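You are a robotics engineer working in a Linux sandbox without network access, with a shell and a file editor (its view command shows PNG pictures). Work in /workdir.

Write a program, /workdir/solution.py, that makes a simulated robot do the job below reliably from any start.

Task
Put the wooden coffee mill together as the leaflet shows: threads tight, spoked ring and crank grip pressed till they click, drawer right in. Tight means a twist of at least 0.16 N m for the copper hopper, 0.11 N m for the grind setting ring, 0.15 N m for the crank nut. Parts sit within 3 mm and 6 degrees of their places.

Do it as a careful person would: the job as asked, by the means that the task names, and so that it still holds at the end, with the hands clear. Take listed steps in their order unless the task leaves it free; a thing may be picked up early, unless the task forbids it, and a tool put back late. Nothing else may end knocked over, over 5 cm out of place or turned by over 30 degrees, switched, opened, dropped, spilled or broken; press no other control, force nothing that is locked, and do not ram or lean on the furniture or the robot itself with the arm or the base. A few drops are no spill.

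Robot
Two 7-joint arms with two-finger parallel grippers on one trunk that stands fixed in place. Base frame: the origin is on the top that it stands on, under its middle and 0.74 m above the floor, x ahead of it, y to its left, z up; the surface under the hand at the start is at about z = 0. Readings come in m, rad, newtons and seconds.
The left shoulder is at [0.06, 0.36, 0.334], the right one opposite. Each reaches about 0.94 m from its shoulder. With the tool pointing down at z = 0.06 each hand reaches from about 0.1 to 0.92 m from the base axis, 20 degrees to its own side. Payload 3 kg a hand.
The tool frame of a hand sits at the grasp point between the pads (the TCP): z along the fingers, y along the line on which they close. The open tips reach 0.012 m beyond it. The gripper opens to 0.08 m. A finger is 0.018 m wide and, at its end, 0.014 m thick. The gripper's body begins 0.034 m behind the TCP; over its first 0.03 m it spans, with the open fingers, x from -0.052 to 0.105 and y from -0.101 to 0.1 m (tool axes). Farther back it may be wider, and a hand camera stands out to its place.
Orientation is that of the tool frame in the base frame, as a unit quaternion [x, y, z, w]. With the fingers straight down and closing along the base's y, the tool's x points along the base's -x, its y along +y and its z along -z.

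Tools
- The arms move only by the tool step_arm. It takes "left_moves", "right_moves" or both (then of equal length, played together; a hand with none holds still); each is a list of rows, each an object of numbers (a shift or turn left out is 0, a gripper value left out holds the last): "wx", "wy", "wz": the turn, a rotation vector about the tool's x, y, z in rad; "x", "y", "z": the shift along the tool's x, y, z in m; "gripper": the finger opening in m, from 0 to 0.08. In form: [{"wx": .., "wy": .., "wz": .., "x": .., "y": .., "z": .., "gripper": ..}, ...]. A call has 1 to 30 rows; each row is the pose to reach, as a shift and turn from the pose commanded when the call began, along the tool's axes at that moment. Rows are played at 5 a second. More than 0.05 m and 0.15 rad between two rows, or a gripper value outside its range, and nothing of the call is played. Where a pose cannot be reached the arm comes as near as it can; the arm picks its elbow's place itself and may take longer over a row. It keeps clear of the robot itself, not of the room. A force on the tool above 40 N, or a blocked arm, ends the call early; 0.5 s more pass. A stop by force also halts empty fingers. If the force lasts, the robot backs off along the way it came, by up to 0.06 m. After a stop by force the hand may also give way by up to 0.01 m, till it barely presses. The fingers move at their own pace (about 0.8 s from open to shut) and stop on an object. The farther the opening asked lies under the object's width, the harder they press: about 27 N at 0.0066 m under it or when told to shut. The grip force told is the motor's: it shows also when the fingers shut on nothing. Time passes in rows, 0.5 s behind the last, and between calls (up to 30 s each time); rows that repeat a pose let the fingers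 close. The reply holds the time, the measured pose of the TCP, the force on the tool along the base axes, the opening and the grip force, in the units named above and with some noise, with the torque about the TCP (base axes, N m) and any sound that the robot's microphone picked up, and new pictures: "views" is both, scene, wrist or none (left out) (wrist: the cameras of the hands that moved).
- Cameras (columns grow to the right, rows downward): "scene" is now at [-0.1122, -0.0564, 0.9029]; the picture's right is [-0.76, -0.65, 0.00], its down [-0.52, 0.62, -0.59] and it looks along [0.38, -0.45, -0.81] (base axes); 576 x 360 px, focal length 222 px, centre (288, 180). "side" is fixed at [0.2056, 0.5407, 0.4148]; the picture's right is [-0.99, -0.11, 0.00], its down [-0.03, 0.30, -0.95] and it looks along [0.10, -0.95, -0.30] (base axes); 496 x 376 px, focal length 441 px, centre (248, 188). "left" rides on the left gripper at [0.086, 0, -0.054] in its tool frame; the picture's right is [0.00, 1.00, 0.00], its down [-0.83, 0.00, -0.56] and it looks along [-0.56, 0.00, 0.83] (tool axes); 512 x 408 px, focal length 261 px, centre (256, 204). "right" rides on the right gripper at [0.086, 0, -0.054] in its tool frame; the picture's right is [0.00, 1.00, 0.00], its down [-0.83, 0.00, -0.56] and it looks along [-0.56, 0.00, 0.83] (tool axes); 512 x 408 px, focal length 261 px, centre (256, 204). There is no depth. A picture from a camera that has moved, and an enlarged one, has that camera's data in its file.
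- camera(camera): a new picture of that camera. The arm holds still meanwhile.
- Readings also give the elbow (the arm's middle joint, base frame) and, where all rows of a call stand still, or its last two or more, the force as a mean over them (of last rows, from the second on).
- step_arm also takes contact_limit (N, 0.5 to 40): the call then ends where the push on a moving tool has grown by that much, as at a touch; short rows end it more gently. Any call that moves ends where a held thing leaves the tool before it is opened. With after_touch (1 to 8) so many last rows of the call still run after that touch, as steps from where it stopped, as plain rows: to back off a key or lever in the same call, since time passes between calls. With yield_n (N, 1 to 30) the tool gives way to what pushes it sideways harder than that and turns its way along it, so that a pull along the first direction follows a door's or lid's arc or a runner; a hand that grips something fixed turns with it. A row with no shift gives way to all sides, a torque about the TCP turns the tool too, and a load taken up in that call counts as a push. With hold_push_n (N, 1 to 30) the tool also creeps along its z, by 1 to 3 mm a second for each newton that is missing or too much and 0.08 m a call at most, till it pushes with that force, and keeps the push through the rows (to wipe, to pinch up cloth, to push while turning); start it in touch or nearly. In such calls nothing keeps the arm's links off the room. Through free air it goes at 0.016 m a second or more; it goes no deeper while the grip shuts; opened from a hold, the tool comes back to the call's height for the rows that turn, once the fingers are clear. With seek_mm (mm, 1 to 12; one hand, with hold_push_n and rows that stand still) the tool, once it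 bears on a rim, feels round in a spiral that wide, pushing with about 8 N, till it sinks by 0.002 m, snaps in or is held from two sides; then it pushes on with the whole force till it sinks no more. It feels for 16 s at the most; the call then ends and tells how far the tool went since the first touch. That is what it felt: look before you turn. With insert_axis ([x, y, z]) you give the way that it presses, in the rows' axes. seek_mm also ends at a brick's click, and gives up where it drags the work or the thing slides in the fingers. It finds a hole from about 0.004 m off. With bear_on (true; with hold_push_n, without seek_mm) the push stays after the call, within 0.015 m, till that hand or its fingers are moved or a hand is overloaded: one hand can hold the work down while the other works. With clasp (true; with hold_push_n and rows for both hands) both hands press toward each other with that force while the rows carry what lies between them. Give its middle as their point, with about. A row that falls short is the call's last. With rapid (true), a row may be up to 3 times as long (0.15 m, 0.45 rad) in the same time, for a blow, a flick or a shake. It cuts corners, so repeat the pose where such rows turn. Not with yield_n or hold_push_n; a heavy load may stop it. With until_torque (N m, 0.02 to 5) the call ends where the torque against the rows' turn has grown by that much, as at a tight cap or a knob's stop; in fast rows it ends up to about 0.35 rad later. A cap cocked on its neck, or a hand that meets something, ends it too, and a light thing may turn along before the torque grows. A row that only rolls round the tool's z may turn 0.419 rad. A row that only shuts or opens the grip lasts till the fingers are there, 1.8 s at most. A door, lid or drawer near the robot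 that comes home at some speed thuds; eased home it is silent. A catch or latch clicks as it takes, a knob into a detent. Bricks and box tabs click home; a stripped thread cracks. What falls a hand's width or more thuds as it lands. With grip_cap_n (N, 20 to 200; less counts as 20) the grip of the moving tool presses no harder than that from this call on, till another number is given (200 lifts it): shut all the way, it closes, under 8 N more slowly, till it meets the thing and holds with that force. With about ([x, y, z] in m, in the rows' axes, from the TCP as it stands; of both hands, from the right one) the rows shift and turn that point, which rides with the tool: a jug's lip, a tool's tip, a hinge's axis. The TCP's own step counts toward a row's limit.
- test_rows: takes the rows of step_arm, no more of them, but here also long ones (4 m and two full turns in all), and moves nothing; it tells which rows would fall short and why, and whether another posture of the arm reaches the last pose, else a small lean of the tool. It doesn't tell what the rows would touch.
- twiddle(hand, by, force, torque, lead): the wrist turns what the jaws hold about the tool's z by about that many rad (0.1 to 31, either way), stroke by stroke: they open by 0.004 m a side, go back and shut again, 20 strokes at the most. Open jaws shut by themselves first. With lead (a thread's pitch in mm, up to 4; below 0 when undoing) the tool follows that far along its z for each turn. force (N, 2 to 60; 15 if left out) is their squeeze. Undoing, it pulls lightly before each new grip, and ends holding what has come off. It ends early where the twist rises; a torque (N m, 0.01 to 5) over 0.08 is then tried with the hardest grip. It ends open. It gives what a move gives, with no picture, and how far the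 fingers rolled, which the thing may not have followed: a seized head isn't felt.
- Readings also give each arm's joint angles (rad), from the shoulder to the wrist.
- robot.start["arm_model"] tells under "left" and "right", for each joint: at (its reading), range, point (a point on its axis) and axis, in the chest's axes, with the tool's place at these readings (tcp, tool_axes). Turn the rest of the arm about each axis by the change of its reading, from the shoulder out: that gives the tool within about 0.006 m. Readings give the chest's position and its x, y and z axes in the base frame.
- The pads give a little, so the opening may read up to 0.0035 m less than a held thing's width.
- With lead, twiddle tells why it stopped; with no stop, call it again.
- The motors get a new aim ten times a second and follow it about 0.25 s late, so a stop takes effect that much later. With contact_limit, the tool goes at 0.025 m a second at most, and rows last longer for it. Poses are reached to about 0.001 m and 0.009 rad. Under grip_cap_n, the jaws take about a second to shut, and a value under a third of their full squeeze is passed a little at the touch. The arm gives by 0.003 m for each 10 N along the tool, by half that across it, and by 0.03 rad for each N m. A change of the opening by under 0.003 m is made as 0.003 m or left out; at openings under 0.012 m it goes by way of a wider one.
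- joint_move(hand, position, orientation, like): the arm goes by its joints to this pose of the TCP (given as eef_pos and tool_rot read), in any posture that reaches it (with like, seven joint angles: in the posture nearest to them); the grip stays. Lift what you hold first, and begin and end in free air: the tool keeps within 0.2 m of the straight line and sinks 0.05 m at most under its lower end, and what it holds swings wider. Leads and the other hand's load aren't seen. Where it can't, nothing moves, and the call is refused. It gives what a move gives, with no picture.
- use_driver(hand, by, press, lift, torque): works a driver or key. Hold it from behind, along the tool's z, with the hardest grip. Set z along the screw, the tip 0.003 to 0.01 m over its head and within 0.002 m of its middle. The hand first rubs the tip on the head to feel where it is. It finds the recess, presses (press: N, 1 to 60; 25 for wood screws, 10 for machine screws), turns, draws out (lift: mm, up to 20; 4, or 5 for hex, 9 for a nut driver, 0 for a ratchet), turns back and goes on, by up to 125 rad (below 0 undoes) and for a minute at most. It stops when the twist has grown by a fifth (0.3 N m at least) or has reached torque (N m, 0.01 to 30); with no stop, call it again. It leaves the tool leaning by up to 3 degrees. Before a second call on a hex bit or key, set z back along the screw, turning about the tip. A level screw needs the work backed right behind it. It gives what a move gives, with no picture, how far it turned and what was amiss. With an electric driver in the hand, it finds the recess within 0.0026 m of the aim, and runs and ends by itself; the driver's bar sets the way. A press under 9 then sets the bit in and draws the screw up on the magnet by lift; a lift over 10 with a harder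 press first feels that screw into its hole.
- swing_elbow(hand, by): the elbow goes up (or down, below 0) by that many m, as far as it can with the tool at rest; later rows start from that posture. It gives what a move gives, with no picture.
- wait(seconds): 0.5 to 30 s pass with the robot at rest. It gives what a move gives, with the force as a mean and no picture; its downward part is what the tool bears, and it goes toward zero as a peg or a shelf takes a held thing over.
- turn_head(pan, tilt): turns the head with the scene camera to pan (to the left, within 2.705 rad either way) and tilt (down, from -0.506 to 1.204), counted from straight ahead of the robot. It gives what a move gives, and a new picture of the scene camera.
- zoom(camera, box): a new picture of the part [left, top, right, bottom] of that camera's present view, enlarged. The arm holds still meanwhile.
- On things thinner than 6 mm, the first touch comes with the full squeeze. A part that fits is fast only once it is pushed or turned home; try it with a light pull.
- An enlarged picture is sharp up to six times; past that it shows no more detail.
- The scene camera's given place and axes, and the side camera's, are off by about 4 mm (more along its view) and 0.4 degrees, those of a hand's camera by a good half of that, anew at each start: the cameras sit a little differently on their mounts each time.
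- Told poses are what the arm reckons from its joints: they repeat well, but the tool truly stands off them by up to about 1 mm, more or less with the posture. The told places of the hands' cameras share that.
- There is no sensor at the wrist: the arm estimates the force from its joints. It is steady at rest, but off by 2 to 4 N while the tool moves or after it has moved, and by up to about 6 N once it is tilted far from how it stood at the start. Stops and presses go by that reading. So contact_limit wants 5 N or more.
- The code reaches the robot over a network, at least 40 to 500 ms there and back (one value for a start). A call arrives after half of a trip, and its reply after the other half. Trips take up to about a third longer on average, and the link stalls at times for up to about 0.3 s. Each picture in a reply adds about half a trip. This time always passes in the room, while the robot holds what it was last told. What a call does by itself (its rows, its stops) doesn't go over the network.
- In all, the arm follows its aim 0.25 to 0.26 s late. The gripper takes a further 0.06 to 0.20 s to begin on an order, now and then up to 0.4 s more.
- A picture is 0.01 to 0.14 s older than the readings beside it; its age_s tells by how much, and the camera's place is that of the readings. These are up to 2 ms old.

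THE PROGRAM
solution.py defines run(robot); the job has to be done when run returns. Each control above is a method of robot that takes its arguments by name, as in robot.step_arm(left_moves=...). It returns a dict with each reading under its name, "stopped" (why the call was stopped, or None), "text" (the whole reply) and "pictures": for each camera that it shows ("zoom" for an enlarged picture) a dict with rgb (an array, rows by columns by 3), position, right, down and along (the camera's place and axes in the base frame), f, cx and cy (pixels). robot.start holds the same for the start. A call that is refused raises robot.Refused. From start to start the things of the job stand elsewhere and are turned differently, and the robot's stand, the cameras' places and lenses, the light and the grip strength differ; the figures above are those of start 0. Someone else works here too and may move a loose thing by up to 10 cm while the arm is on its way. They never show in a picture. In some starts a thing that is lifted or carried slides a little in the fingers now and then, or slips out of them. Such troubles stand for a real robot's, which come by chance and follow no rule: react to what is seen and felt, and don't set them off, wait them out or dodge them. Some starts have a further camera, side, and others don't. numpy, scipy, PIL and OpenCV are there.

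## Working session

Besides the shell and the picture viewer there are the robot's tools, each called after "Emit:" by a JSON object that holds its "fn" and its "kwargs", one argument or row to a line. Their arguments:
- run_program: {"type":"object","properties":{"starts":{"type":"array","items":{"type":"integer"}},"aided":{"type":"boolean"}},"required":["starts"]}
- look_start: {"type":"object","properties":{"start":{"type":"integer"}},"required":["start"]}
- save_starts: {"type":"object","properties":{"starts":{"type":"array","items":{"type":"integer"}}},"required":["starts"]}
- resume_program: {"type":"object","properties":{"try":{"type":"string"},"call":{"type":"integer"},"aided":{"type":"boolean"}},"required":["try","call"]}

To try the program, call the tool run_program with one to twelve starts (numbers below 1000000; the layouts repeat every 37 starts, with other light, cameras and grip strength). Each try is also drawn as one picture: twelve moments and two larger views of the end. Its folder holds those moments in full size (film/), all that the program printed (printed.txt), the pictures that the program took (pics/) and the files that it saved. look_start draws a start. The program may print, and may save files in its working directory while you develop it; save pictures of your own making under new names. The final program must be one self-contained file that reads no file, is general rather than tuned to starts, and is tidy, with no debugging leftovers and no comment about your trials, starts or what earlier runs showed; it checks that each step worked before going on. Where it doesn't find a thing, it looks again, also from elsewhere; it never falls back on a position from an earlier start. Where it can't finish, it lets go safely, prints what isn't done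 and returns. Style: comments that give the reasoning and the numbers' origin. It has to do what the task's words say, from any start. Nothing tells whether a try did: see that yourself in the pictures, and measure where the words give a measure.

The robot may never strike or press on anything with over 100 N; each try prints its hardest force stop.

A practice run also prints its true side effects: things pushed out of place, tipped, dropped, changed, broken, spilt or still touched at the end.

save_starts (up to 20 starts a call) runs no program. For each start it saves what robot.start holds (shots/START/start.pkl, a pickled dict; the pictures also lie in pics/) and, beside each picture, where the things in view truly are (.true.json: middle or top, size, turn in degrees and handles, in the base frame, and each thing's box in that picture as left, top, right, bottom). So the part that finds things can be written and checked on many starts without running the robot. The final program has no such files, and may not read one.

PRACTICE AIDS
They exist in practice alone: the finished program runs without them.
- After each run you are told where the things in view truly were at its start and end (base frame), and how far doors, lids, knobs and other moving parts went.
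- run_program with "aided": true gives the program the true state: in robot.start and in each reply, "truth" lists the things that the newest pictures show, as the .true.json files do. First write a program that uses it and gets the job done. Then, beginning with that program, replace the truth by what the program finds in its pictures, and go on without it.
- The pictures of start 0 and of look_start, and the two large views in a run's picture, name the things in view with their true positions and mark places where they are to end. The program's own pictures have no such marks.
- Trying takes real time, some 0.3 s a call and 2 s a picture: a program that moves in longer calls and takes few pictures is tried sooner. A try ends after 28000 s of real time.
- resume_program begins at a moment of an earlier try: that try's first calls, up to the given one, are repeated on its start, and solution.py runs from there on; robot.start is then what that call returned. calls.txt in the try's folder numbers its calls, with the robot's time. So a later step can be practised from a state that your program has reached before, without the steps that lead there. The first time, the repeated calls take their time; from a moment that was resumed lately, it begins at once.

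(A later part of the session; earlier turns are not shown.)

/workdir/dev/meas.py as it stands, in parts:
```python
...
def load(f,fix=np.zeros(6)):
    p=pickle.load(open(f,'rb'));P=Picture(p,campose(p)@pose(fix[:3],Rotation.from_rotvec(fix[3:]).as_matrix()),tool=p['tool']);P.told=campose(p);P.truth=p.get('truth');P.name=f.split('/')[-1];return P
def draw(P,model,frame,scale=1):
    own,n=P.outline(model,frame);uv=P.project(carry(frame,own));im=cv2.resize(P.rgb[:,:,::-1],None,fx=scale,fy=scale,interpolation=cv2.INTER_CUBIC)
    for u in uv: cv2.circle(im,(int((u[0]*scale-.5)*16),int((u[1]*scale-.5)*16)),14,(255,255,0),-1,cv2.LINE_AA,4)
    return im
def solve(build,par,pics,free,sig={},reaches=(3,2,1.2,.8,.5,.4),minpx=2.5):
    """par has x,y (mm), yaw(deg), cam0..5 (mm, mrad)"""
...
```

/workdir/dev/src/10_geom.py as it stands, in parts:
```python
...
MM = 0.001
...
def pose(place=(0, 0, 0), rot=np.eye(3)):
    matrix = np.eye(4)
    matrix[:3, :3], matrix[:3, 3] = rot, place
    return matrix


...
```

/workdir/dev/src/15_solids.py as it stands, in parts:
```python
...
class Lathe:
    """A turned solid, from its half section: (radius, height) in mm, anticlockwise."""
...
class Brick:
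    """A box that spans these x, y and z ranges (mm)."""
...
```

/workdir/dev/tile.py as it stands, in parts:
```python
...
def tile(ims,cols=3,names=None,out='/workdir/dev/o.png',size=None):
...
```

```bash
cd /workdir; cat dev/src/30_arm.py
```

```text
# --------------------------------------------------------------------------------------
# The arms. The controller knows nothing of the room, and a wall stands beside the right
# arm, so every move is first played through on a model made of balls.
# --------------------------------------------------------------------------------------
# Points on the seven joint axes and the TCP with all joints at zero, from the shoulder:
# robot.start["arm_model"] turned back to zero. Joints 1, 3, 5, 7 turn about z, the rest
# about y; the left arm counts its z joints the other way round.
JOINT_POINTS = np.array([[0, 0, 0], [0, 0, 0], [0, 0, .316], [.0825, 0, .316], [0, 0, .7],
                         [0, 0, .7], [-.088, 0, .807], [-.088, 0, .907]])


def both_sides(balls):
    """The balls (x, y, z, radius, ...) and their mirror images in y."""
    return balls + [(x, -y, *rest) for x, y, *rest in balls if y]


# (x, y, z, radius, joint that carries it), in the same zero posture.
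LINK_BALLS = np.array(both_sides([
    (0, .065, 0, .065, 0), (0, 0, .09, .068, 1), (0, 0, .16, .064, 1), (0, 0, .23, .064, 2),
    (.045, .03, .28, .06, 2), (.0825, .052, .316, .062, 2), (.04, .03, .365, .06, 3),
    (0, 0, .41, .062, 3), (0, 0, .47, .06, 4), (0, .04, .53, .052, 4), (0, .07, .59, .044, 4),
    (0, .075, .645, .044, 4), (0, .072, .7, .058, 4), (0, 0, .7, .058, 5),
    (-.045, .03, .7, .052, 5), (-.088, .02, .675, .054, 5), (-.088, 0, .725, .05, 5)]))
UPPER_ARM = LINK_BALLS[:, 4] < 2
# The gripper in its tool frame, outlined in side views: flange, body, a box on its -x
# side, and the camera on its stalk.
HAND_BALLS = np.array(both_sides(
    [(0, 0, -.135, .048), (0, .065, -.118, .032), (0, .085, -.095, .022)]
    + [(0, y, -.054, .021) for y in np.linspace(0, .084, 8)]
    + [(0, y, -.08, .03) for y in np.linspace(0, .075, 4)]
    + [(-.037, .008, -.056, .019), (-.037, .008, -.074, .019), (.045, 0, -.092, .01),
       (.063, 0, -.083, .01), (.094, .005, -.067, .021)]))
# A finger, with y counted from its pad's face.
FINGER_BALLS = np.array([(x, .007, z, .0068) for x in (-.0035, .0035) for z in (.0055, -.003)]
                        + [(0, .014, -.014, .01), (0, .017, -.026, .011)])
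FINGER_TIP = 0.012
OPEN = 0.08

ROW_SHIFT, ROW_TURN, MAX_ROWS = 0.04, 0.13, 30   # a little under what step_arm allows
JOINT_MARGIN = 0.06      # nearer to a limit the controller starts to swing the elbow out
TRAVEL_GAP = 0.02        # room kept round arm and load on the way
TRAVEL_FLOOR = 0.06      # loose parts may have been moved; the tallest is 55 mm


class Arm:
    def __init__(self, cell, side):
        self.cell, self.side = cell, side
        model = cell.robot.start["arm_model"][side]
        self.shoulder = np.array(model["point"][0]) + cell.robot.start["chest position"]
        self.sign = np.where(np.arange(7) % 2, 1, np.sign(model["axis"][0][2]))
        self.low, self.high = np.array(model["range"]).T
        self.load = None          # the Thing in the fingers
        self.in_hand = None       # its pose in the tool frame
        self.random = np.random.default_rng(0)

    # ---- readings ----
    def reading(self, name):
        return np.array(self.cell.reply[f"{self.side}_{name}"])

    @property
    def joints(self):
        return self.reading("joint angles")

    @property
    def tool(self):
        return pose(self.reading("eef_pos"), Rotation.from_quat(self.reading("tool_rot")).as_matrix())

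    @property
    def width(self):
        return float(self.reading("width"))

    @property
    def other(self):
        return next(arm for arm in self.cell.arms if arm is not self)

    # ---- kinematics ----
    def frames(self, joints):
        """Rotations and places of the seven joints and the tool, for an array of postures."""
        angles = np.asarray(joints) * self.sign
        rot, place = np.eye(3), np.broadcast_to(self.shoulder, angles.shape[:-1] + (3,))
        rots, places = [], []
        for k in range(7):
            rot = rot @ turn(1 if k % 2 else 2, angles[..., k])
            rots.append(rot)
            places.append(place)
            place = place + rot @ (JOINT_POINTS[k + 1] - JOINT_POINTS[k])
        return np.stack(rots + [rot], -3), np.stack(places + [place], -2)

    def tool_at(self, joints):
        rots, places = self.frames(joints)
        return pose(places[7], rots[7])

    def slack(self, joints):
        """How far the joint nearest to a limit is from it."""
        return np.minimum(joints - self.low, self.high - joints).min(-1)

    def postures(self, tool, count=120):
        """All postures that reach a pose, sampled along the last joint (closed form)."""
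        q7 = np.linspace(self.low[6], self.high[6], count) * self.sign[6]
        rot6 = tool[:3, :3] @ turn(2, -q7)
        wrist = tool[:3, 3] - self.shoulder - rot6 @ (JOINT_POINTS[7] - JOINT_POINTS[5])
        upper, fore = JOINT_POINTS[3], JOINT_POINTS[5] - JOINT_POINTS[3]
        bend = (norm(wrist) ** 2 - upper @ upper - fore @ fore) / (2 * norm(upper) * norm(fore))
        q7, rot6, wrist, bend = (a[abs(bend) < 1] for a in (q7, rot6, wrist, bend))
        q4 = np.arccos(bend) + np.arctan2(upper[0], upper[2]) - np.arctan2(fore[0], fore[2])
        # The line from shoulder to wrist, as forearm and wrist see it, gives joints 5 and 6.
        seen4 = turn(1, -q4) @ upper + fore
        seen6 = np.einsum("nji,nj->ni", rot6, wrist)
        ratio = seen4[:, 2] / np.hypot(seen6[:, 0], seen6[:, 2])
        found = []
        for flip6, flip2 in itertools.product((1, -1), repeat=2):
            q6 = flip6 * np.arccos(np.clip(ratio, -1, 1)) - np.arctan2(seen6[:, 0], seen6[:, 2])
            seen5 = np.einsum("nij,nj->ni", turn(1, q6), seen6)
            q5 = np.arctan2(seen4[:, 1], seen4[:, 0]) - np.arctan2(seen5[:, 1], seen5[:, 0])
            rot3 = rot6 @ turn(1, -q6) @ turn(2, -q5) @ turn(1, -q4)
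            q1 = np.arctan2(flip2 * rot3[:, 1, 2], flip2 * rot3[:, 0, 2])
            q2 = flip2 * np.arccos(np.clip(rot3[:, 2, 2], -1, 1))
            q3 = np.arctan2(flip2 * rot3[:, 2, 1], -flip2 * rot3[:, 2, 0])
            middle6 = (self.low[5] + self.high[5]) / 2
            joints = np.c_[q1, q2, q3, q4, wrap(q5), wrap(q6 - middle6) + middle6, q7]
            found.append((joints * self.sign)[abs(ratio) < 1])
        joints = np.vstack(found)
        return joints[self.slack(joints) > JOINT_MARGIN]

    def follow(self, joints, tools):
        """The postures that step_arm goes through: it takes the smallest joint steps.

        Works on several first postures at once. Gives (poses, postures, 7), and for each
        first posture whether the way stays reachable and off the joint limits."""
        joints, way = np.atleast_2d(joints), []
        good = np.ones(len(joints), bool)
        for tool in tools:
            before = joints
            for _ in range(2):
                rots, places = self.frames(joints)
                axes = np.where((np.arange(7) % 2)[:, None], rots[:, :7, :, 1], rots[:, :7, :, 2])
                jacobian = np.concatenate([np.cross(axes, places[:, 7:] - places[:, :7]), axes], 2)
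                jacobian *= self.sign[:, None]
                spin = np.cross(rots[:, 7], tool[:3, :3], axisa=1, axisb=0).sum(1) / 2
                error = np.c_[tool[:3, 3] - places[:, 7], spin]
                gram = jacobian.transpose(0, 2, 1) @ jacobian + 1e-5 * np.eye(6)
                joints = joints + (jacobian @ np.linalg.solve(gram, error[..., None]))[..., 0]
            good &= (norm(error) < 0.004) & (abs(joints - before).max(1) < 0.25)
            good &= self.slack(joints) > JOINT_MARGIN / 2
            way.append(joints)
        return np.array(way), good

    # ---- room ----
    def hand_balls(self, opening, loaded=True):
        fingers = FINGER_BALLS + (0, opening / 2, 0, 0)
        balls = [HAND_BALLS, fingers, fingers * (1, -1, 1, 1)]
        if loaded and self.load is not None:
            own = self.load.model.balls
            balls.append(np.c_[carry(self.in_hand, own[:, :3]), own[:, 3]])
        return np.vstack(balls)

    def balls(self, joints, hand):
        """Centres of the link balls and of the hand's balls for an array of postures."""
        rots, places = self.frames(joints)
        owner = LINK_BALLS[:, 4].astype(int)
        links = places[..., owner, :] + np.einsum("...nij,nj->...ni", rots[..., owner, :, :],
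                                                  LINK_BALLS[:, :3] - JOINT_POINTS[owner])
        return links, places[..., 7:, :] + hand[:, :3] @ np.swapaxes(rots[..., 7, :, :], -1, -2)

    def link_gap(self, joints, blocks, with_other=True):
        """Room between the links and the obstacles, and between the hand and the robot."""
        hand = self.hand_balls(OPEN)
        links, tips = self.balls(joints, hand)
        radii = LINK_BALLS[:, 3]
        gap = (blocks.distance(links[..., ~UPPER_ARM, :]) - radii[~UPPER_ARM]).min(-1)
        pairs = [(tips, hand[:, 3], links[..., UPPER_ARM, :], radii[UPPER_ARM])]
        if with_other:
            far_hand = self.other.hand_balls(OPEN)
            pairs.append((np.concatenate([links, tips], -2), np.r_[radii, hand[:, 3]],
                          np.vstack(self.other.balls(self.other.joints, far_hand)),
                          np.r_[radii, far_hand[:, 3]]))
        for mine, my_radii, theirs, their_radii in pairs:
            square = ((mine ** 2).sum(-1)[..., :, None] + (theirs ** 2).sum(-1)[..., None, :]
                      - 2 * mine @ np.swapaxes(theirs, -1, -2))
            apart = np.sqrt(np.maximum(square, 0)) - my_radii[:, None] - their_radii
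            gap = np.minimum(gap, apart.min((-1, -2)))
        return gap

    def hand_gap(self, tools, blocks, opening, loaded=False):
        """Room between the hand and the obstacles at each of these tool poses."""
        hand, tools = self.hand_balls(opening, loaded), np.asarray(tools)
        centres = hand[:, :3] @ np.swapaxes(tools[..., :3, :3], -1, -2) + tools[..., None, :3, 3]
        return (blocks.distance(centres) - hand[:, 3]).min(-1)

    def travel_gaps(self, joints, blocks):
        """Room round the links, round the hand, and above the height of loose parts."""
        hand = self.hand_balls(self.width)
        tips = self.balls(joints, hand)[1]
        return np.stack([self.link_gap(joints, blocks), (blocks.distance(tips) - hand[:, 3]).min(-1),
                         (tips[..., 2] - hand[:, 3]).min(-1) - TRAVEL_FLOOR + TRAVEL_GAP], -1)

    # ---- straight moves ----
    def play(self, tools, opening=None, origin=None, **options):
        """Plays poses as step_arm rows, counted from where the tool is (or from origin)."""
        back = inverse(self.tool if origin is None else origin)
        rows = []
        for tool in tools:
            step = back @ tool
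            values = np.r_[step[:3, 3], rotvec_of(step[:3, :3])]
            rows.append(dict(zip(("x", "y", "z", "wx", "wy", "wz"), values.tolist())))
            if opening is not None:
                rows[-1]["gripper"] = float(np.clip(opening, 0, OPEN))
        return self.cell.call("step_arm", **{f"{self.side}_moves": rows}, **options)

    def line(self, tool, step=ROW_SHIFT, opening=None, **options):
        """Goes straight to a pose; tells whether it got there without a stop."""
        while True:
            tools = between(self.tool, tool, step, ROW_TURN)
            if self.play(tools[:MAX_ROWS], opening, **options)["stopped"]:
                return False
            if len(tools) <= MAX_ROWS:
                return True

    def fingers(self, opening, **options):
        return self.play([self.tool], opening, **options)

    # ---- travel ----
    def route(self, goal, blocks):
        """Postures between which straight joint moves keep clear (two random trees that meet)."""
        start = self.joints
        ends = np.array([start, goal])
        end_gaps = self.travel_gaps(ends, blocks) - 0.002

        def free_part(a, b):
            way = np.linspace(a, b, int(abs(b - a).max() / 0.04) + 2)
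            # A move may begin or end nearer to things than it should pass them.
            wanted = (end_gaps + 0.03 * norm(way[:, None] - ends)[..., None]).min(1)
            short = self.travel_gaps(way, blocks) < np.minimum(wanted, TRAVEL_GAP)
            blocked = np.flatnonzero(short.any(1))
            return (True, b) if not len(blocked) else (False, way[max(blocked[0] - 3, 0)])

        if free_part(start, goal)[0]:
            return [goal]
        trees = [[(start, None)], [(goal, None)]]
        for attempt in range(900):
            spread = 0.35 + attempt / 400
            aim = start + (goal - start) * self.random.random() + self.random.normal(0, spread, 7)
            aim = np.clip(aim, self.low + 0.16, self.high - 0.16)
            tips = {}
            for k in (attempt % 2, 1 - attempt % 2):
                near = min(trees[k], key=lambda node: norm(node[0] - aim))
                met, aim = free_part(near[0], aim)
                tips[k] = (aim, near)
                if norm(aim - near[0]) > 0.1:
                    trees[k].append(tips[k])
            if met:
                break
        else:
            return None
        halves = [[], []]
        for k, node in tips.items():
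            while node:
                halves[k].append(node[0])
                node = node[1]
        way = halves[0][::-1] + halves[1][1:]
        for _ in range(40):      # cut corners
            if len(way) > 2:
                k = self.random.integers(1, len(way) - 1)
                nearer = (way[k - 1] + way[k + 1]) / 2
                nearer = nearer + (way[k] - nearer) * self.random.uniform(0.3, 0.9)
                if free_part(way[k - 1], way[k + 1])[0]:
                    del way[k]
                elif free_part(way[k - 1], nearer)[0] and free_part(nearer, way[k + 1])[0]:
                    way[k] = nearer
        return way[1:]

    def joint_line(self, goal):
        """A straight move in the joints, in pieces that joint_move takes as they are."""
        start = self.joints
        places = self.frames(np.linspace(start, goal, 15))[1][:, 7]
        bulge = norm(places - np.linspace(places[0], places[-1], 15)).max()
        if bulge > 0.12 or places[:, 2].min() < min(places[0, 2], places[-1, 2]) - 0.03:
            return self.joint_line((start + goal) / 2) and self.joint_line(goal)
        tool = self.tool_at(goal)
        try:
            reply = self.cell.call("joint_move", hand=self.side, position=tool[:3, 3].tolist(),
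                                   orientation=Rotation.from_matrix(tool[:3, :3]).as_quat().tolist(),
                                   like=goal.tolist())
        except self.cell.robot.Refused:
            return (abs(goal - start).max() > 0.3 and self.joint_line((start + goal) / 2)
                    and self.joint_line(goal))
        return not reply["stopped"]

    def travel(self, goal):
        """Goes to a posture through free air."""
        way = self.route(goal, self.cell.blocks())
        if way is None:
            raise Trouble(f"no free way for the {self.side} arm")
        for joints in way:
            if not self.joint_line(joints):
                raise Trouble(f"the {self.side} arm was stopped on its way")

    def strain(self, joints):
        """A cost for postures: near a limit, twisted, or with the elbow hanging out."""
        near_limit = np.maximum(0.3 - np.minimum(joints - self.low, self.high - joints), 0)
        elbow = self.frames(joints)[1][..., 3, 2]
        return (8 * (near_limit ** 2).sum(-1) / 0.3 + 0.25 * abs(joints[..., [0, 2, 4]]).sum(-1)
                + 6 * np.maximum(0.52 - elbow, 0))

    def best_posture(self, tools, blocks, with_other=True):
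        """The cheapest posture at the first pose from which step_arm can go through the rest.

        Gives (cost, posture), or None."""
        # The last pose is mostly the hardest to reach, so the search runs backwards from it.
        joints = self.postures(tools[-1])
        if len(joints):
            joints = joints[self.link_gap(joints, blocks, with_other) > TRAVEL_GAP / 2]
        if not len(joints):
            return None
        joints = joints[np.argsort(self.strain(joints))][:60]
        joints = joints[::1 + len(joints) // 16]
        back = [tools[-1]]
        for tool in tools[-2::-1]:
            back += between(back[-1], tool, 0.012, 0.06)
        way, good = self.follow(joints, back)
        if not good.any():
            return None
        way = way[:, good]
        gap = self.link_gap(way[::-3], blocks, with_other).min(0)
        cost = (self.strain(way).max(0) + 0.25 * norm(way[-1] - self.joints)
                + 30 * np.maximum(0.04 - gap, 0))
        cost[gap < TRAVEL_GAP / 2] = np.inf
        best = np.argmin(cost)
        return (cost[best], way[-1, best]) if np.isfinite(cost[best]) else None
```

```bash
cd /workdir; cat dev/src/40_vision.py dev/x_cell.py dev/meas.py dev/t.py dev/tile.py dev/truth.py
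```

```text
# --------------------------------------------------------------------------------------
# Seeing. There is no depth, so a part is placed by laying its shape's edges on the edges
# in the picture.
# --------------------------------------------------------------------------------------
class Picture:
    def __init__(self, shot, camera, screens=(), tool=None):
        self.rgb = shot["rgb"]
        self.focal, self.centre = shot["f"], np.array([shot["cx"], shot["cy"]])
        self.camera = camera        # pose: x right, y down, z along the view
        self.screens = list(screens)    # (solid, pose) pairs known to stand in the view
        self.tool = tool
        self.size = np.array(self.rgb.shape[1::-1])
        # In logarithms an edge is as strong in shade as in light; the 30 tames dark grain.
        self.tone = np.log(self.rgb.astype(np.float32) + 30)
        self.blurs, self.slopes = {}, {}

    @property
    def eye(self):
        return self.camera[:3, 3]

    def project(self, points):
        local = (points - self.eye) @ self.camera[:3, :3]
        return self.centre + self.focal * local[..., :2] / np.maximum(local[..., 2:], 1e-3)

    def motion(self, points, shifts):
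        """How the points' pixels move when the points move by small shifts."""
        return (self.project(points + shifts * 1e-5) - self.project(points)) * 1e5

    def shows(self, pixels, border=2):
        return ((pixels > border) & (pixels < self.size - border)).all(-1)

    def pixel_size(self, point):
        return (point - self.eye) @ self.camera[:3, 2] / self.focal

    def blurred(self, sigma):
        sigma = max(0.75, round(sigma * 2) / 2)
        if sigma not in self.blurs:
            self.blurs[sigma] = cv2.GaussianBlur(self.tone, (0, 0), sigma)
        return self.blurs[sigma]

    def slope(self, sigma):
        """Per pixel, the edge strength (0 to 1) times the cosine and sine of twice its direction."""
        sigma = max(0.75, round(sigma * 2) / 2)
        if sigma not in self.slopes:
            gx, gy = (cv2.Sobel(self.blurred(sigma), -1, k, 1 - k) * (sigma + 0.7) / 8 for k in (1, 0))
            pair = np.stack([(gx * gx - gy * gy).sum(2), 2 * (gx * gy).sum(2)], -1)
            power = norm(pair)[..., None]
            self.slopes[sigma] = pair / (power + FAINT_EDGE ** 2)
        return self.slopes[sigma]

    def outline(self, model, frame, screens=()):
        """The visible edge points of a part (in its own frame) and their normals in the picture."""
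        found = []
        for solid in model.solids:
            points, directions, outward = solid.edges(carry(inverse(frame @ solid.frame), self.eye))
            rot = solid.frame[:3, :3].T
            found.append((carry(solid.frame, points), directions @ rot, outward @ rot))
        own, directions, outward = (np.vstack(arrays) for arrays in zip(*found))
        points = carry(frame, own)
        keep = self.shows(self.project(points)) & (points[:, 2] > -0.002)
        solids = [(solid, frame) for solid in model.solids] + list(screens) + self.screens
        keep[keep] = ~hidden(self.eye, carry(frame, own + 0.0003 * outward)[keep], solids)
        along = unit(self.motion(points[keep], unit(directions[keep]) @ frame[:3, :3].T))
        return own[keep], along[:, ::-1] * (1, -1)

    def nearest_edges(self, pixels, normals, reach):
        """Along each normal: how far off the best edge lies (px), and its strength (0 to 1)."""
        sigma = reach / 5
        steps = np.linspace(-reach, reach, 21)
        where = (pixels[:, None] + steps[:, None] * normals[:, None] - 0.5).astype(np.float32)
        strip = cv2.remap(self.blurred(sigma), where[..., 0], where[..., 1], cv2.INTER_CUBIC,
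                          borderMode=cv2.BORDER_REPLICATE)
        slope = norm(np.gradient(strip, steps, axis=1)) * (max(sigma, 0.75) + 0.7)
        left, middle, right = slope[:, :-2], slope[:, 1:-1], slope[:, 2:]
        appeal = np.where((middle >= left) & (middle > right), np.sqrt(middle), 0)
        best = (appeal * np.exp(-1.5 * (steps[1:-1] / reach) ** 2)).argmax(1)
        rows = np.arange(len(best))
        left, middle, right, appeal = (a[rows, best] for a in (left, middle, right, appeal))
        vertex = np.clip((right - left) / (2 * (2 * middle - left - right) + 1e-9), -1, 1)
        strength = (appeal > 0) * middle ** 2 / (middle ** 2 + FAINT_EDGE ** 2)
        return steps[best + 1] + vertex * (steps[1] - steps[0]), strength

    def agreement(self, pixels, normals, sigma):
        """How well edges of the right direction run through these pixels (0 to 1 each)."""
        index = np.clip(pixels, 0, self.size - 1).astype(int)
        pair = self.slope(sigma)[index[..., 1], index[..., 0]]
        return np.maximum(pair[..., 0] * (normals[..., 0] ** 2 - normals[..., 1] ** 2)
                          + pair[..., 1] * 2 * normals[..., 0] * normals[..., 1], 0)


FAINT_EDGE = 0.05       # an edge of this slope counts half: well above wood grain and noise


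import pickle,types
np.set_printoptions(precision=4,suppress=True,linewidth=170)
SHORT={'wooden coffee mill':'mill','grounds drawer':'drawer','ring burr':'burr','burr shaft':'shaft','bronze bush':'bush','crank spacer':'spacer','mill crank':'crank','copper hopper':'hopper','spoked bearing ring':'spoked','grind setting ring':'setting','crank nut':'nut','crank grip':'grip','shaft holder':'holder','leaflet':'leaflet'}
CAM=np.array([0.086,0,-0.054]); ALONG=unit(np.array([-0.56,0,0.83]))
def proj(p,X):
    d=np.asarray(X,float)-p['position']; z=d@p['along']
    return np.stack([p['cx']+p['f']*(d@p['right'])/z,p['cy']+p['f']*(d@p['down'])/z],-1)
class XCell:
    def __init__(s,robot,line):
        s.robot=robot; s.reply=robot.start; s.T={}; s.note(robot.start); s.line=line; s.skip=set()
        s.arms=[Arm(s,'left'),Arm(s,'right')]; s.left,s.right=s.arms
    def note(s,r):
        if 'left_eef_pos' in r: s.reply=r
        for t in r.get('truth') or []:
            n=SHORT.get(t['name'])
            if n is None or (n=='leaflet' and t['centre'][1]>0.05): continue
            s.T[n]=t
        if r.get('stopped'): print('   STOP',r['stopped'])
        return r
    def call(s,name,**kw):
        try: r=s.note(getattr(s.robot,name)(**kw))
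        except s.robot.Refused as e:
            print('   REFUSED',name,e,kw if name=='joint_move' else '',s.reply[kw.get('hand','right')+'_joint angles']); raise
        if name=='joint_move':
            e=np.array(r[kw['hand']+'_joint angles'])-kw['like']
            if abs(e).max()>0.05: print('   like',np.round(kw['like'],2),'err',e.round(2))
        return r
    def blocks(s,without=()):
        I=np.eye(4); L=s.line
        b=[box_block(I,(-1,1.5),(-2,2),(-1,0)),box_block(I,(-1,1.5),(-2,L-.71),(-1,2)),box_block(I,(.15,.8),(L+.03,L+.9),(0,.075)),box_block(I,(.4,.8),(L+.2,L+.9),(0,.16)),
           round_block(pose((0,0,0)),.055,(0,.2)),box_block(I,(-.2,.02),(-.05,.05),(0,1))]
        for y in(-.36,.36): b+=[round_block(pose((.06,y,0)),.075,(0,.27)),box_block(pose((.06,y,0)),(-.16,.05),(-.095,.095),(0,.1))]
        for f in(upright(.624,L+.268,0,-np.pi/2),upright(*s.T['leaflet']['centre'][:2],0,s.T['leaflet']['yaw']*DEG)):
            b.append(box_block(f@pose((0,-.0965,0),turn(0,-.52)),(-.21,.21),(0,.2),(-.02,.31)))
        for n,t in s.T.items():
            if n=='leaflet' or n in without or n in s.skip: continue
            f=upright(*t['centre'][:2],0,t['yaw']*DEG);h=np.array(t['size'])/2;z=tuple(t['foot_top_z'])
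            if n=='mill': b+=[box_block(f,(-.065,.065),(-.065,.065),(0,.008)),box_block(f,(-.053,.053),(-.053,.053),(0,.07)),round_block(f,.027,(0,.08))]
            elif n=='shaft': b+=[round_block(f,.004,z),round_block(f,.014,(z[0],z[0]+.03))]
            elif n in('drawer','crank','holder'): b.append(box_block(f,(-h[0],h[0]),(-h[1],h[1]),z))
            else: b.append(round_block(f,h[0] if t['tilt']<20 else h.max(),z))
        return Blocks(b)
    def view(s,target,yaws,pitch,dist,arms=None):
        B=s.blocks();best=None
        for a in arms or s.arms:
            for yaw in yaws:
                R=hand_rot(yaw,pitch);T=pose(np.array(target)-R@(CAM+ALONG*dist),R)
                if a.hand_gap(T,B,OPEN)<0.008: continue
                r=a.best_posture([T],B)
                if r and(best is None or r[0]<best[0]): best=(r[0],a,r[1])
        if best is None: print('no view',target,pitch,dist); return None
        try: best[1].travel(best[2])
        except Trouble as e: print(e); return None
        return best[1]
    def zoom(s,a,target,size,name=None):
        T=a.tool;al=T[:3,:3]@ALONG;ri=T[:3,1]
        p=dict(position=carry(T,CAM),along=al,right=ri,down=np.cross(al,ri),f=261.3,cx=256,cy=204); W,H=512,408
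        u,v=proj(p,target); hh=np.clip(p['f']*size/2/((np.array(target)-p['position'])@p['along']),H/12,H/2); hw=hh*W/H
        u=np.clip(u,hw,W-hw); v=np.clip(v,hh,H-hh)
        pic=s.call('zoom',camera=a.side,box=[int(round(k)) for k in(u-hw,v-hh,u+hw,v+hh)])['pictures']['zoom']
        if name: pickle.dump(dict(pic,truth=dict(s.T),side=a.side,tool=a.tool,q=a.joints,width=a.width),open(name+'.pkl','wb'))
        return pic
    def park(s,a):
        y=0.42 if a.side=='left' else max(-0.45,s.line-0.71+0.17)
        r=a.best_posture([pose((.42,y,.40),hand_rot(0))],s.blocks()); a.travel(r[1])
    def show(s,a,tag=''):
        r=s.reply;h=a.side; print(tag,'t',r['t'],r[h+'_eef_pos'],'F',r[h+'_wrist_force'],'T',r[h+'_wrist_torque'],'w',r[h+'_width'],r[h+'_finger_force'],'|',' / '.join(l for l in r['text'].split('head pan')[-1].split('\n')[1:] if not l.startswith('stop')))
import pickle,glob,sys
sys.path.insert(0,'/workdir/dev')
from tile import tile
for f in('10_geom','15_solids','40_vision'): exec(open(f'/workdir/dev/src/{f}.py').read())
import types
np.set_printoptions(precision=3,suppress=True,linewidth=170)
def campose(p):
    R=np.c_[p['right'],p['down'],p['along']];u,_,v=np.linalg.svd(R);return pose(p['position'],u@v)
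def load(f,fix=np.zeros(6)):
    p=pickle.load(open(f,'rb'));P=Picture(p,campose(p)@pose(fix[:3],Rotation.from_rotvec(fix[3:]).as_matrix()),tool=p['tool']);P.told=campose(p);P.truth=p.get('truth');P.name=f.split('/')[-1];return P
def draw(P,model,frame,scale=1):
    own,n=P.outline(model,frame);uv=P.project(carry(frame,own));im=cv2.resize(P.rgb[:,:,::-1],None,fx=scale,fy=scale,interpolation=cv2.INTER_CUBIC)
    for u in uv: cv2.circle(im,(int((u[0]*scale-.5)*16),int((u[1]*scale-.5)*16)),14,(255,255,0),-1,cv2.LINE_AA,4)
    return im
def solve(build,par,pics,free,sig={},reaches=(3,2,1.2,.8,.5,.4),minpx=2.5):
    """par has x,y (mm), yaw(deg), cam0..5 (mm, mrad)"""
    def st(par):
        fix=np.array([par.get(f'c{i}',0) for i in range(6)])*1e-3
        for P in pics: P.camera=P.told@pose(fix[:3],Rotation.from_rotvec(fix[3:]).as_matrix())
        return types.SimpleNamespace(solids=build(par)),upright(par['x']*MM,par['y']*MM,par.get('z',0)*MM,par.get('yaw',0)*DEG)@pose((0,0,0),turn(0,par.get('tilt',0)*DEG))
    def allpts(model,frame,P):
        o=[]
        for s in model.solids:
            p,d,w=s.edges(carry(inverse(frame@s.frame),P.eye));o.append(carry(s.frame,p))
        return np.vstack(o)
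    from scipy.spatial import cKDTree
    p0=dict(par)
    for reach in reaches:
      for it in range(2):
        model,frame=st(par);C=[]
        for P in pics:
            own,n=P.outline(model,frame);uv=P.project(carry(frame,own));px=P.pixel_size(carry(frame,own).mean(0));r=max(minpx,reach*MM/px)
            off,w=P.nearest_edges(uv,n,r);C.append((own,n,uv,off,w/(1+(off/(r*.4))**2)**2,px))
        J=[]
        for k in free:
            q=dict(par);q[k]=q.get(k,0)+.01;m2,f2=st(q);col=[]
            for P,(own,n,uv,off,w,px) in zip(pics,C):
                A=allpts(m2,f2,P);d,i=cKDTree(A).query(own)
                col.append(np.where(d<1e-4,((P.project(carry(f2,A[i]))-uv)*n).sum(1)/.01*px/MM,0))
            J.append(np.concatenate(col))
        J=np.array(J).T;r=np.concatenate([c[3]*c[5]/MM for c in C]);w=np.concatenate([c[4]/max(c[5]/MM,.12)**2 for c in C])/4
        pri=np.array([1/sig.get(k,3)**2 for k in free]);H=J.T@(J*w[:,None])+np.diag(pri)
        d=np.linalg.solve(H,J.T@(w*r)-pri*np.array([par.get(k,0)-p0.get(k,0) for k in free]))
        for k,v in zip(free,d): par[k]=par.get(k,0)+v
    sd=np.sqrt(np.diag(np.linalg.inv(H)))
    print(' '.join(f'{k}={par[k]:.2f}'+('?' if s>.1 else '') for k,s in zip(free,sd)),'| rms %.3f'%np.sqrt((w*r*r).sum()/w.sum()))
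    return st(par)
exec(open('dev/meas.py').read())
pics=[load(f) for f in sorted(glob.glob('runs/008*/mill_?.pkl')+glob.glob('runs/008*/millz_?.pkl'))]
def build(p):
    b,t=p['b'],p['t']
    return [Brick((-b,b),(-b,b),(0,p['bz'])),Brick((-t,t),(-t,t),(p['t0'],p['t1'])),
      Lathe([(p['ri'],p['t1']),(p['ro'],p['t1']),(p['ro'],p['rz']-p['ch']),(p['ro']-p['ch'],p['rz']),(p['ri']+p['ci'],p['rz']),(p['ri'],p['rz']-p['ci'])]),
      Brick((-t,-p['o']),(-t,t),(p['bz'],p['t0'])),Brick((p['o'],t),(-t,t),(p['bz'],p['t0'])),Brick((-p['o'],p['o']),(-t,t),(p['oz'],p['t0']))]+\
      [Lathe([(0,p['t1']),(p['rr'],p['t1']),(p['rr']*.6,p['t1']+1.6),(0,p['t1']+2)],pose((a*p['rv']*MM,c*p['rv']*MM,0))) for a in(-1,1) for c in(-1,1)]
par=dict(x=400,y=-125,yaw=-90,b=65,bz=8,t=53,t0=66,t1=70,ri=21.5,ro=25.5,rz=80,ch=.8,ci=.8,o=38,oz=52,rv=43,rr=2.6)
m,f=solve(build,par,pics,['x','y','yaw','c0','c1','c2','c3','c4','c5','t','rv','ro','ri'],reaches=(5,4,3,2))
m,f=solve(build,par,pics,[k for k in par if k not in('b',)],reaches=(2,1.5,1,.7,.5,.4))
tile([draw(pics[i],m,f,1.2) for i in(1,4,7,8,13,16)],3)
import sys,cv2,numpy as np,pickle,os
def tile(ims,cols=3,names=None,out='/workdir/dev/o.png',size=None):
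    if size: ims=[cv2.resize(i,size,interpolation=cv2.INTER_AREA) for i in ims]
    H=max(i.shape[0] for i in ims);W=max(i.shape[1] for i in ims)
    rows=(len(ims)+cols-1)//cols; o=np.zeros((rows*H,cols*W,3),np.uint8)
    for k,i in enumerate(ims):
        i=np.ascontiguousarray(i).copy()
        if names: cv2.putText(i,str(names[k]),(4,16),0,0.55,(0,255,255),1,cv2.LINE_AA)
        o[k//cols*H:k//cols*H+i.shape[0],k%cols*W:k%cols*W+i.shape[1]]=i
    cv2.imwrite(out,o)
if __name__=='__main__':
    a=sys.argv[1:]; cols=int(a.pop(0)); rot=False; size=None
    if a[0]=='r': rot=True; a.pop(0)
    if a[0].startswith('s='): size=tuple(map(int,a.pop(0)[2:].split('x')))
    ims=[pickle.load(open(f,'rb'))['rgb'][:,:,::-1] if f.endswith('pkl') else cv2.imread(f) for f in a]
    if rot: ims=[i[::-1,::-1] for i in ims]
    tile(ims,cols,[os.path.basename(f)[:-4] for f in a],size=size)
import json,numpy as np
short={'wooden coffee mill':'mill','grounds drawer':'drawer','ring burr':'burr','burr shaft':'shaft','bronze bush':'bush','crank spacer':'spacer','mill crank':'crank','copper hopper':'hopper','spoked bearing ring':'spoked','grind setting ring':'setting','crank nut':'nut','crank grip':'grip','shaft holder':'holder','leaflet':'leaflet'}
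def load(s):
    th=json.load(open(f'/workdir/shots/{s}/pics/000_scene.true.json'))['things']
    D={}
    for t in th:
        n=short.get(t['name'],t['name'])
        if n=='leaflet' and t['centre'][1]>0.05: n='leaflet2'
        D[n]=t
    return D
```

```bash
cd /workdir; python3 dev/tile.py 3 runs/008_start19/mill_{0,1,2,3,4,5,6,7,8}.pkl; cat dev/x3.py; python3 -c "
import pickle
for i in range(9):
  for n in ('mill','millz'):
    p=pickle.load(open(f'runs/008_start19/{n}_{i}.pkl','rb')); print(n,i,p['rgb'].shape,p['f'],p['cx'],p['cy'],p['position'],p['along'],p['truth']['mill']['centre'],p['truth']['mill']['yaw'])
"
```

```text
def run(robot):
    c=XCell(robot,0.167); T=c.T; c.park(c.left); a=c.right
    m=np.array(T['mill']['centre'])+[0,0,0.03]
    k=0
    for yaw,pitch,dist in((-1.5,0,.17),(0,0,.17),(1.5,0,.17),(3,0,.17),(0,.5,.2),(2.2,.5,.15),(0.8,-.4,.2),(-0.5,-.4,.22),(0.1,-.55,.25)):
        if c.view(m,[yaw],pitch,dist,[a]):
            c.zoom(a,m-[0,0,.015 if pitch<0 else 0],0.17,f'mill_{k}'); c.zoom(a,m+[0,0,.005],0.065,f'millz_{k}'); k+=1
    for n in('hopper','spoked','setting','nut','grip','crank','burr','spacer','bush','shaft','drawer','holder'):
        p=np.array(T[n]['centre']); size=max(T[n]['size'])*1.35
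        for k,(pitch,dist) in enumerate(((-.55,.17),(0,.15),(.5,.13))):
            for d in(dist,dist+.03,dist+.07):
                if n in('shaft','drawer','holder'): d+=0.05
                if c.view(p,np.arange(-3,3,.4),pitch,d,[a]):
                    c.zoom(a,p,size,f'{n}_{k}')
                    if n=='shaft':
                        c.zoom(a,p+[0,0,.048],.04,f'shafttop_{k}');c.zoom(a,p-[0,0,.042],.04,f'shaftbot_{k}')
                    if n=='crank':
                        e=turn(2,T[n]['yaw']*DEG)[:,0]*.036
                        c.zoom(a,p+e,.035,f'crankp_{k}');c.zoom(a,p-e,.035,f'crankm_{k}')
                    break
mill 0 (408, 512, 3) 406.6 256.8 204.8 [ 0.3929 -0.0311  0.2115] [ 0.0426 -0.5643 -0.8244] [0.4, -0.125, 0.04] -90.0
millz 0 (408, 512, 3) 1037.0 258.0 188.1 [ 0.3929 -0.0312  0.2115] [ 0.0425 -0.5641 -0.8245] [0.4, -0.125, 0.04] -90.0
mill 1 (408, 512, 3) 408.4 255.2 204.8 [ 0.3052 -0.1258  0.2121] [ 5.610e-01 -5.000e-04 -8.279e-01] [0.4, -0.125, 0.04] -90.0
millz 1 (408, 512, 3) 1037.0 254.0 188.1 [ 0.3052 -0.1257  0.2121] [ 5.610e-01 -8.000e-04 -8.279e-01] [0.4, -0.125, 0.04] -90.0
mill 2 (408, 512, 3) 406.6 255.2 205.6 [ 0.3933 -0.2197  0.2117] [ 0.0414  0.5607 -0.827 ] [0.4, -0.125, 0.04] -90.0
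millz 2 (408, 512, 3) 1034.9 254.0 190.1 [ 0.3933 -0.2197  0.2117] [ 0.0416  0.5607 -0.827 ] [0.4, -0.125, 0.04] -90.0
mill 3 (408, 512, 3) 406.9 254.4 204.0 [ 0.4933 -0.1387  0.2117] [-0.5565  0.0813 -0.8269] [0.4, -0.125, 0.04] -90.0
millz 3 (408, 512, 3) 1034.9 250.1 186.2 [ 0.4933 -0.1387  0.2118] [-0.5564  0.0815 -0.8269] [0.4, -0.125, 0.04] -90.0
mill 4 (408, 512, 3) 480.2 256.0 204.0 [ 0.382  -0.1258  0.2697] [ 0.0943 -0.0012 -0.9955] [0.4, -0.125, 0.04] -90.0
millz 4 (408, 512, 3) 1211.4 256.0 199.4 [ 0.382  -0.1258  0.2697] [ 0.0944 -0.0011 -0.9955] [0.4, -0.125, 0.04] -90.0
mill 5 (408, 512, 3) 358.9 256.0 203.3 [ 0.4078 -0.1368  0.22  ] [-0.0575  0.0787 -0.9953] [0.4, -0.125, 0.04] -90.0
millz 5 (408, 512, 3) 910.0 254.3 198.8 [ 0.4078 -0.1368  0.2202] [-0.0571  0.0791 -0.9953] [0.4, -0.125, 0.04] -90.0
mill 6 (408, 512, 3) 499.1 256.0 235.5 [ 0.2835 -0.2464  0.1805] [ 0.5842  0.6033 -0.5429] [0.4, -0.125, 0.04] -90.0
millz 6 (408, 512, 3) 1238.6 256.0 180.3 [ 0.2835 -0.2463  0.1805] [ 0.5842  0.6032 -0.543 ] [0.4, -0.125, 0.04] -90.0
mill 7 (408, 512, 3) 546.0 255.0 234.3 [ 0.2383 -0.0373  0.1906] [ 0.7381 -0.4044 -0.54  ] [0.4, -0.125, 0.04] -90.0
millz 7 (408, 512, 3) 1365.0 256.0 177.9 [ 0.2383 -0.0373  0.1905] [ 0.7381 -0.4043 -0.54  ] [0.4, -0.125, 0.04] -90.0
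mill 8 (408, 512, 3) 613.6 256.0 238.1 [ 0.1738 -0.1489  0.1743] [ 0.9076  0.0931 -0.4094] [0.4, -0.125, 0.04] -90.0
millz 8 (408, 512, 3) 1544.9 256.0 177.4 [ 0.1738 -0.1489  0.1743] [ 0.9075  0.0932 -0.4096] [0.4, -0.125, 0.04] -90.0
```

View /workdir/dev/o.png

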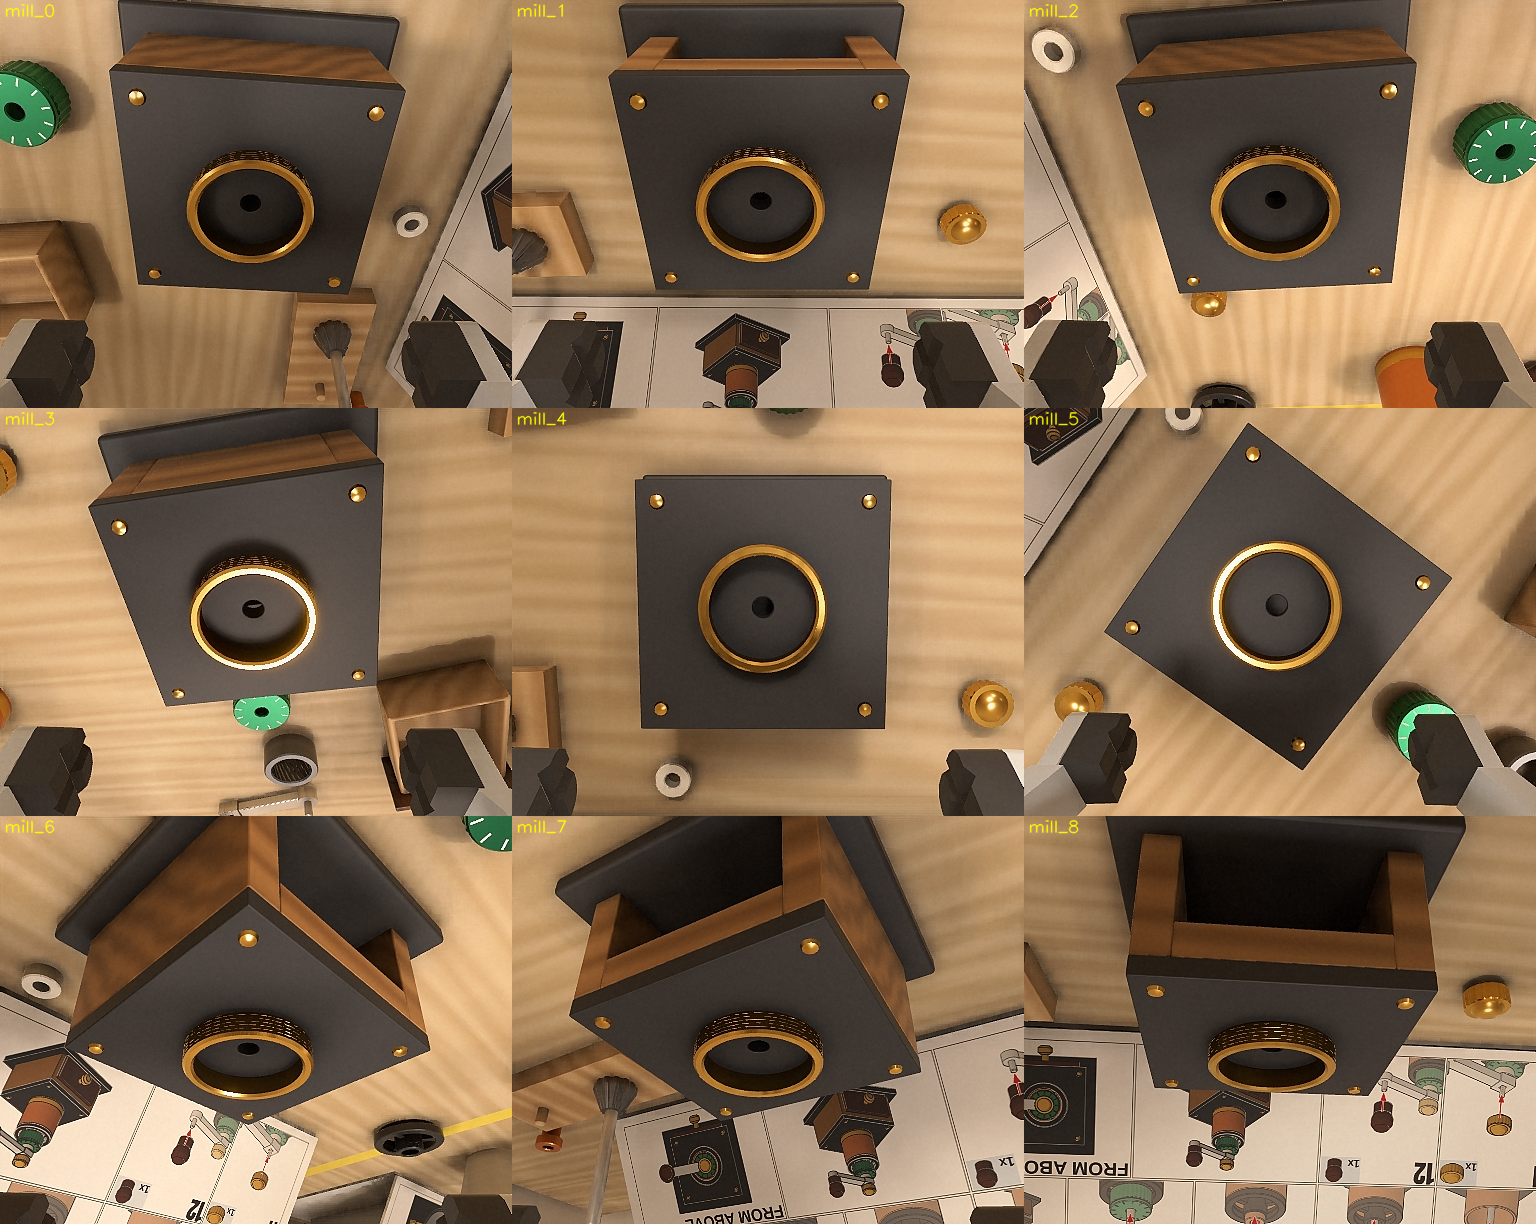

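```bash
cd /workdir; cat > dev/t.py <<'EOF'
exec(open('dev/meas.py').read())
pics=[load(f) for f in sorted(glob.glob('runs/008*/mill_?.pkl')+glob.glob('runs/008*/millz_?.pkl'))]
def build(p):
    b,t=p['b'],p['t']
    return [Brick((-b,b),(-b,b),(0,p['bz'])),Brick((-t,t),(-t,t),(p['t0'],p['t1'])),
      Lathe([(p['ri'],p['t1']),(p['ro'],p['t1']),(p['ro'],p['rz']-p['ch']),(p['ro']-p['ch'],p['rz']),(p['ri']+p['ci'],p['rz']),(p['ri'],p['rz']-p['ci'])]),
      Lathe([(p['h'],p['t1']),(p['h']+.3,p['t1']),(p['h']+.3,p['t1']+.05),(p['h'],p['t1']+.05)]),
      Brick((-t,-p['o']),(-t,t),(p['bz'],p['t0'])),Brick((p['o'],t),(-t,t),(p['bz'],p['t0'])),Brick((-p['o'],p['o']),(-t,t),(p['oz'],p['t0']))]+\
      [Lathe([(0,p['t1']),(p['rr'],p['t1']),(p['rr']*.6,p['t1']+1.6),(0,p['t1']+2)],pose((a*p['rv']*MM,c*p['rv']*MM,0))) for a in(-1,1) for c in(-1,1)]
par=dict(x=400,y=-125,yaw=-90,b=65,bz=8,t=52.5,t0=66,t1=70,ri=21.5,ro=25.5,rz=80,ch=.1,ci=.1,o=38,oz=52,rv=43.5,rr=2.9,h=4.2,c0=-2.5)
m,f=solve(build,par,pics,['x','y','yaw','c0','c1','c2','c3','c4','c5','t','rv','ro','ri'],reaches=(3,2,1.5))
m,f=solve(build,par,pics,[k for k in par if k not in('b','ch','ci')],reaches=(2,1.5,1,.7,.5,.4))
tile([draw(pics[i],m,f,1.2) for i in(1,4,7,8,13,16)],3)
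EOF
time python3 dev/t.py
```

```text
x=399.98 y=-125.28 yaw=-89.85 c0=-2.52? c1=0.22 c2=0.23? c3=0.47? c4=3.29? c5=-1.66? t=52.38 rv=43.93 ro=25.22 ri=21.71 | rms 0.362
x=399.89 y=-125.31 yaw=-89.72 bz=8.81? t=52.19 t0=65.32? t1=70.19 ri=21.90 ro=25.04 rz=80.22 o=38.18? oz=51.33? rv=44.16 rr=2.65 h=4.08 c0=-2.20? c1=0.54 c2=0.09? c3=1.13? c4=3.71? c5=-2.97? | rms 0.147
real	1m46.936s
user	1m45.726s
sys	0m1.362s
```

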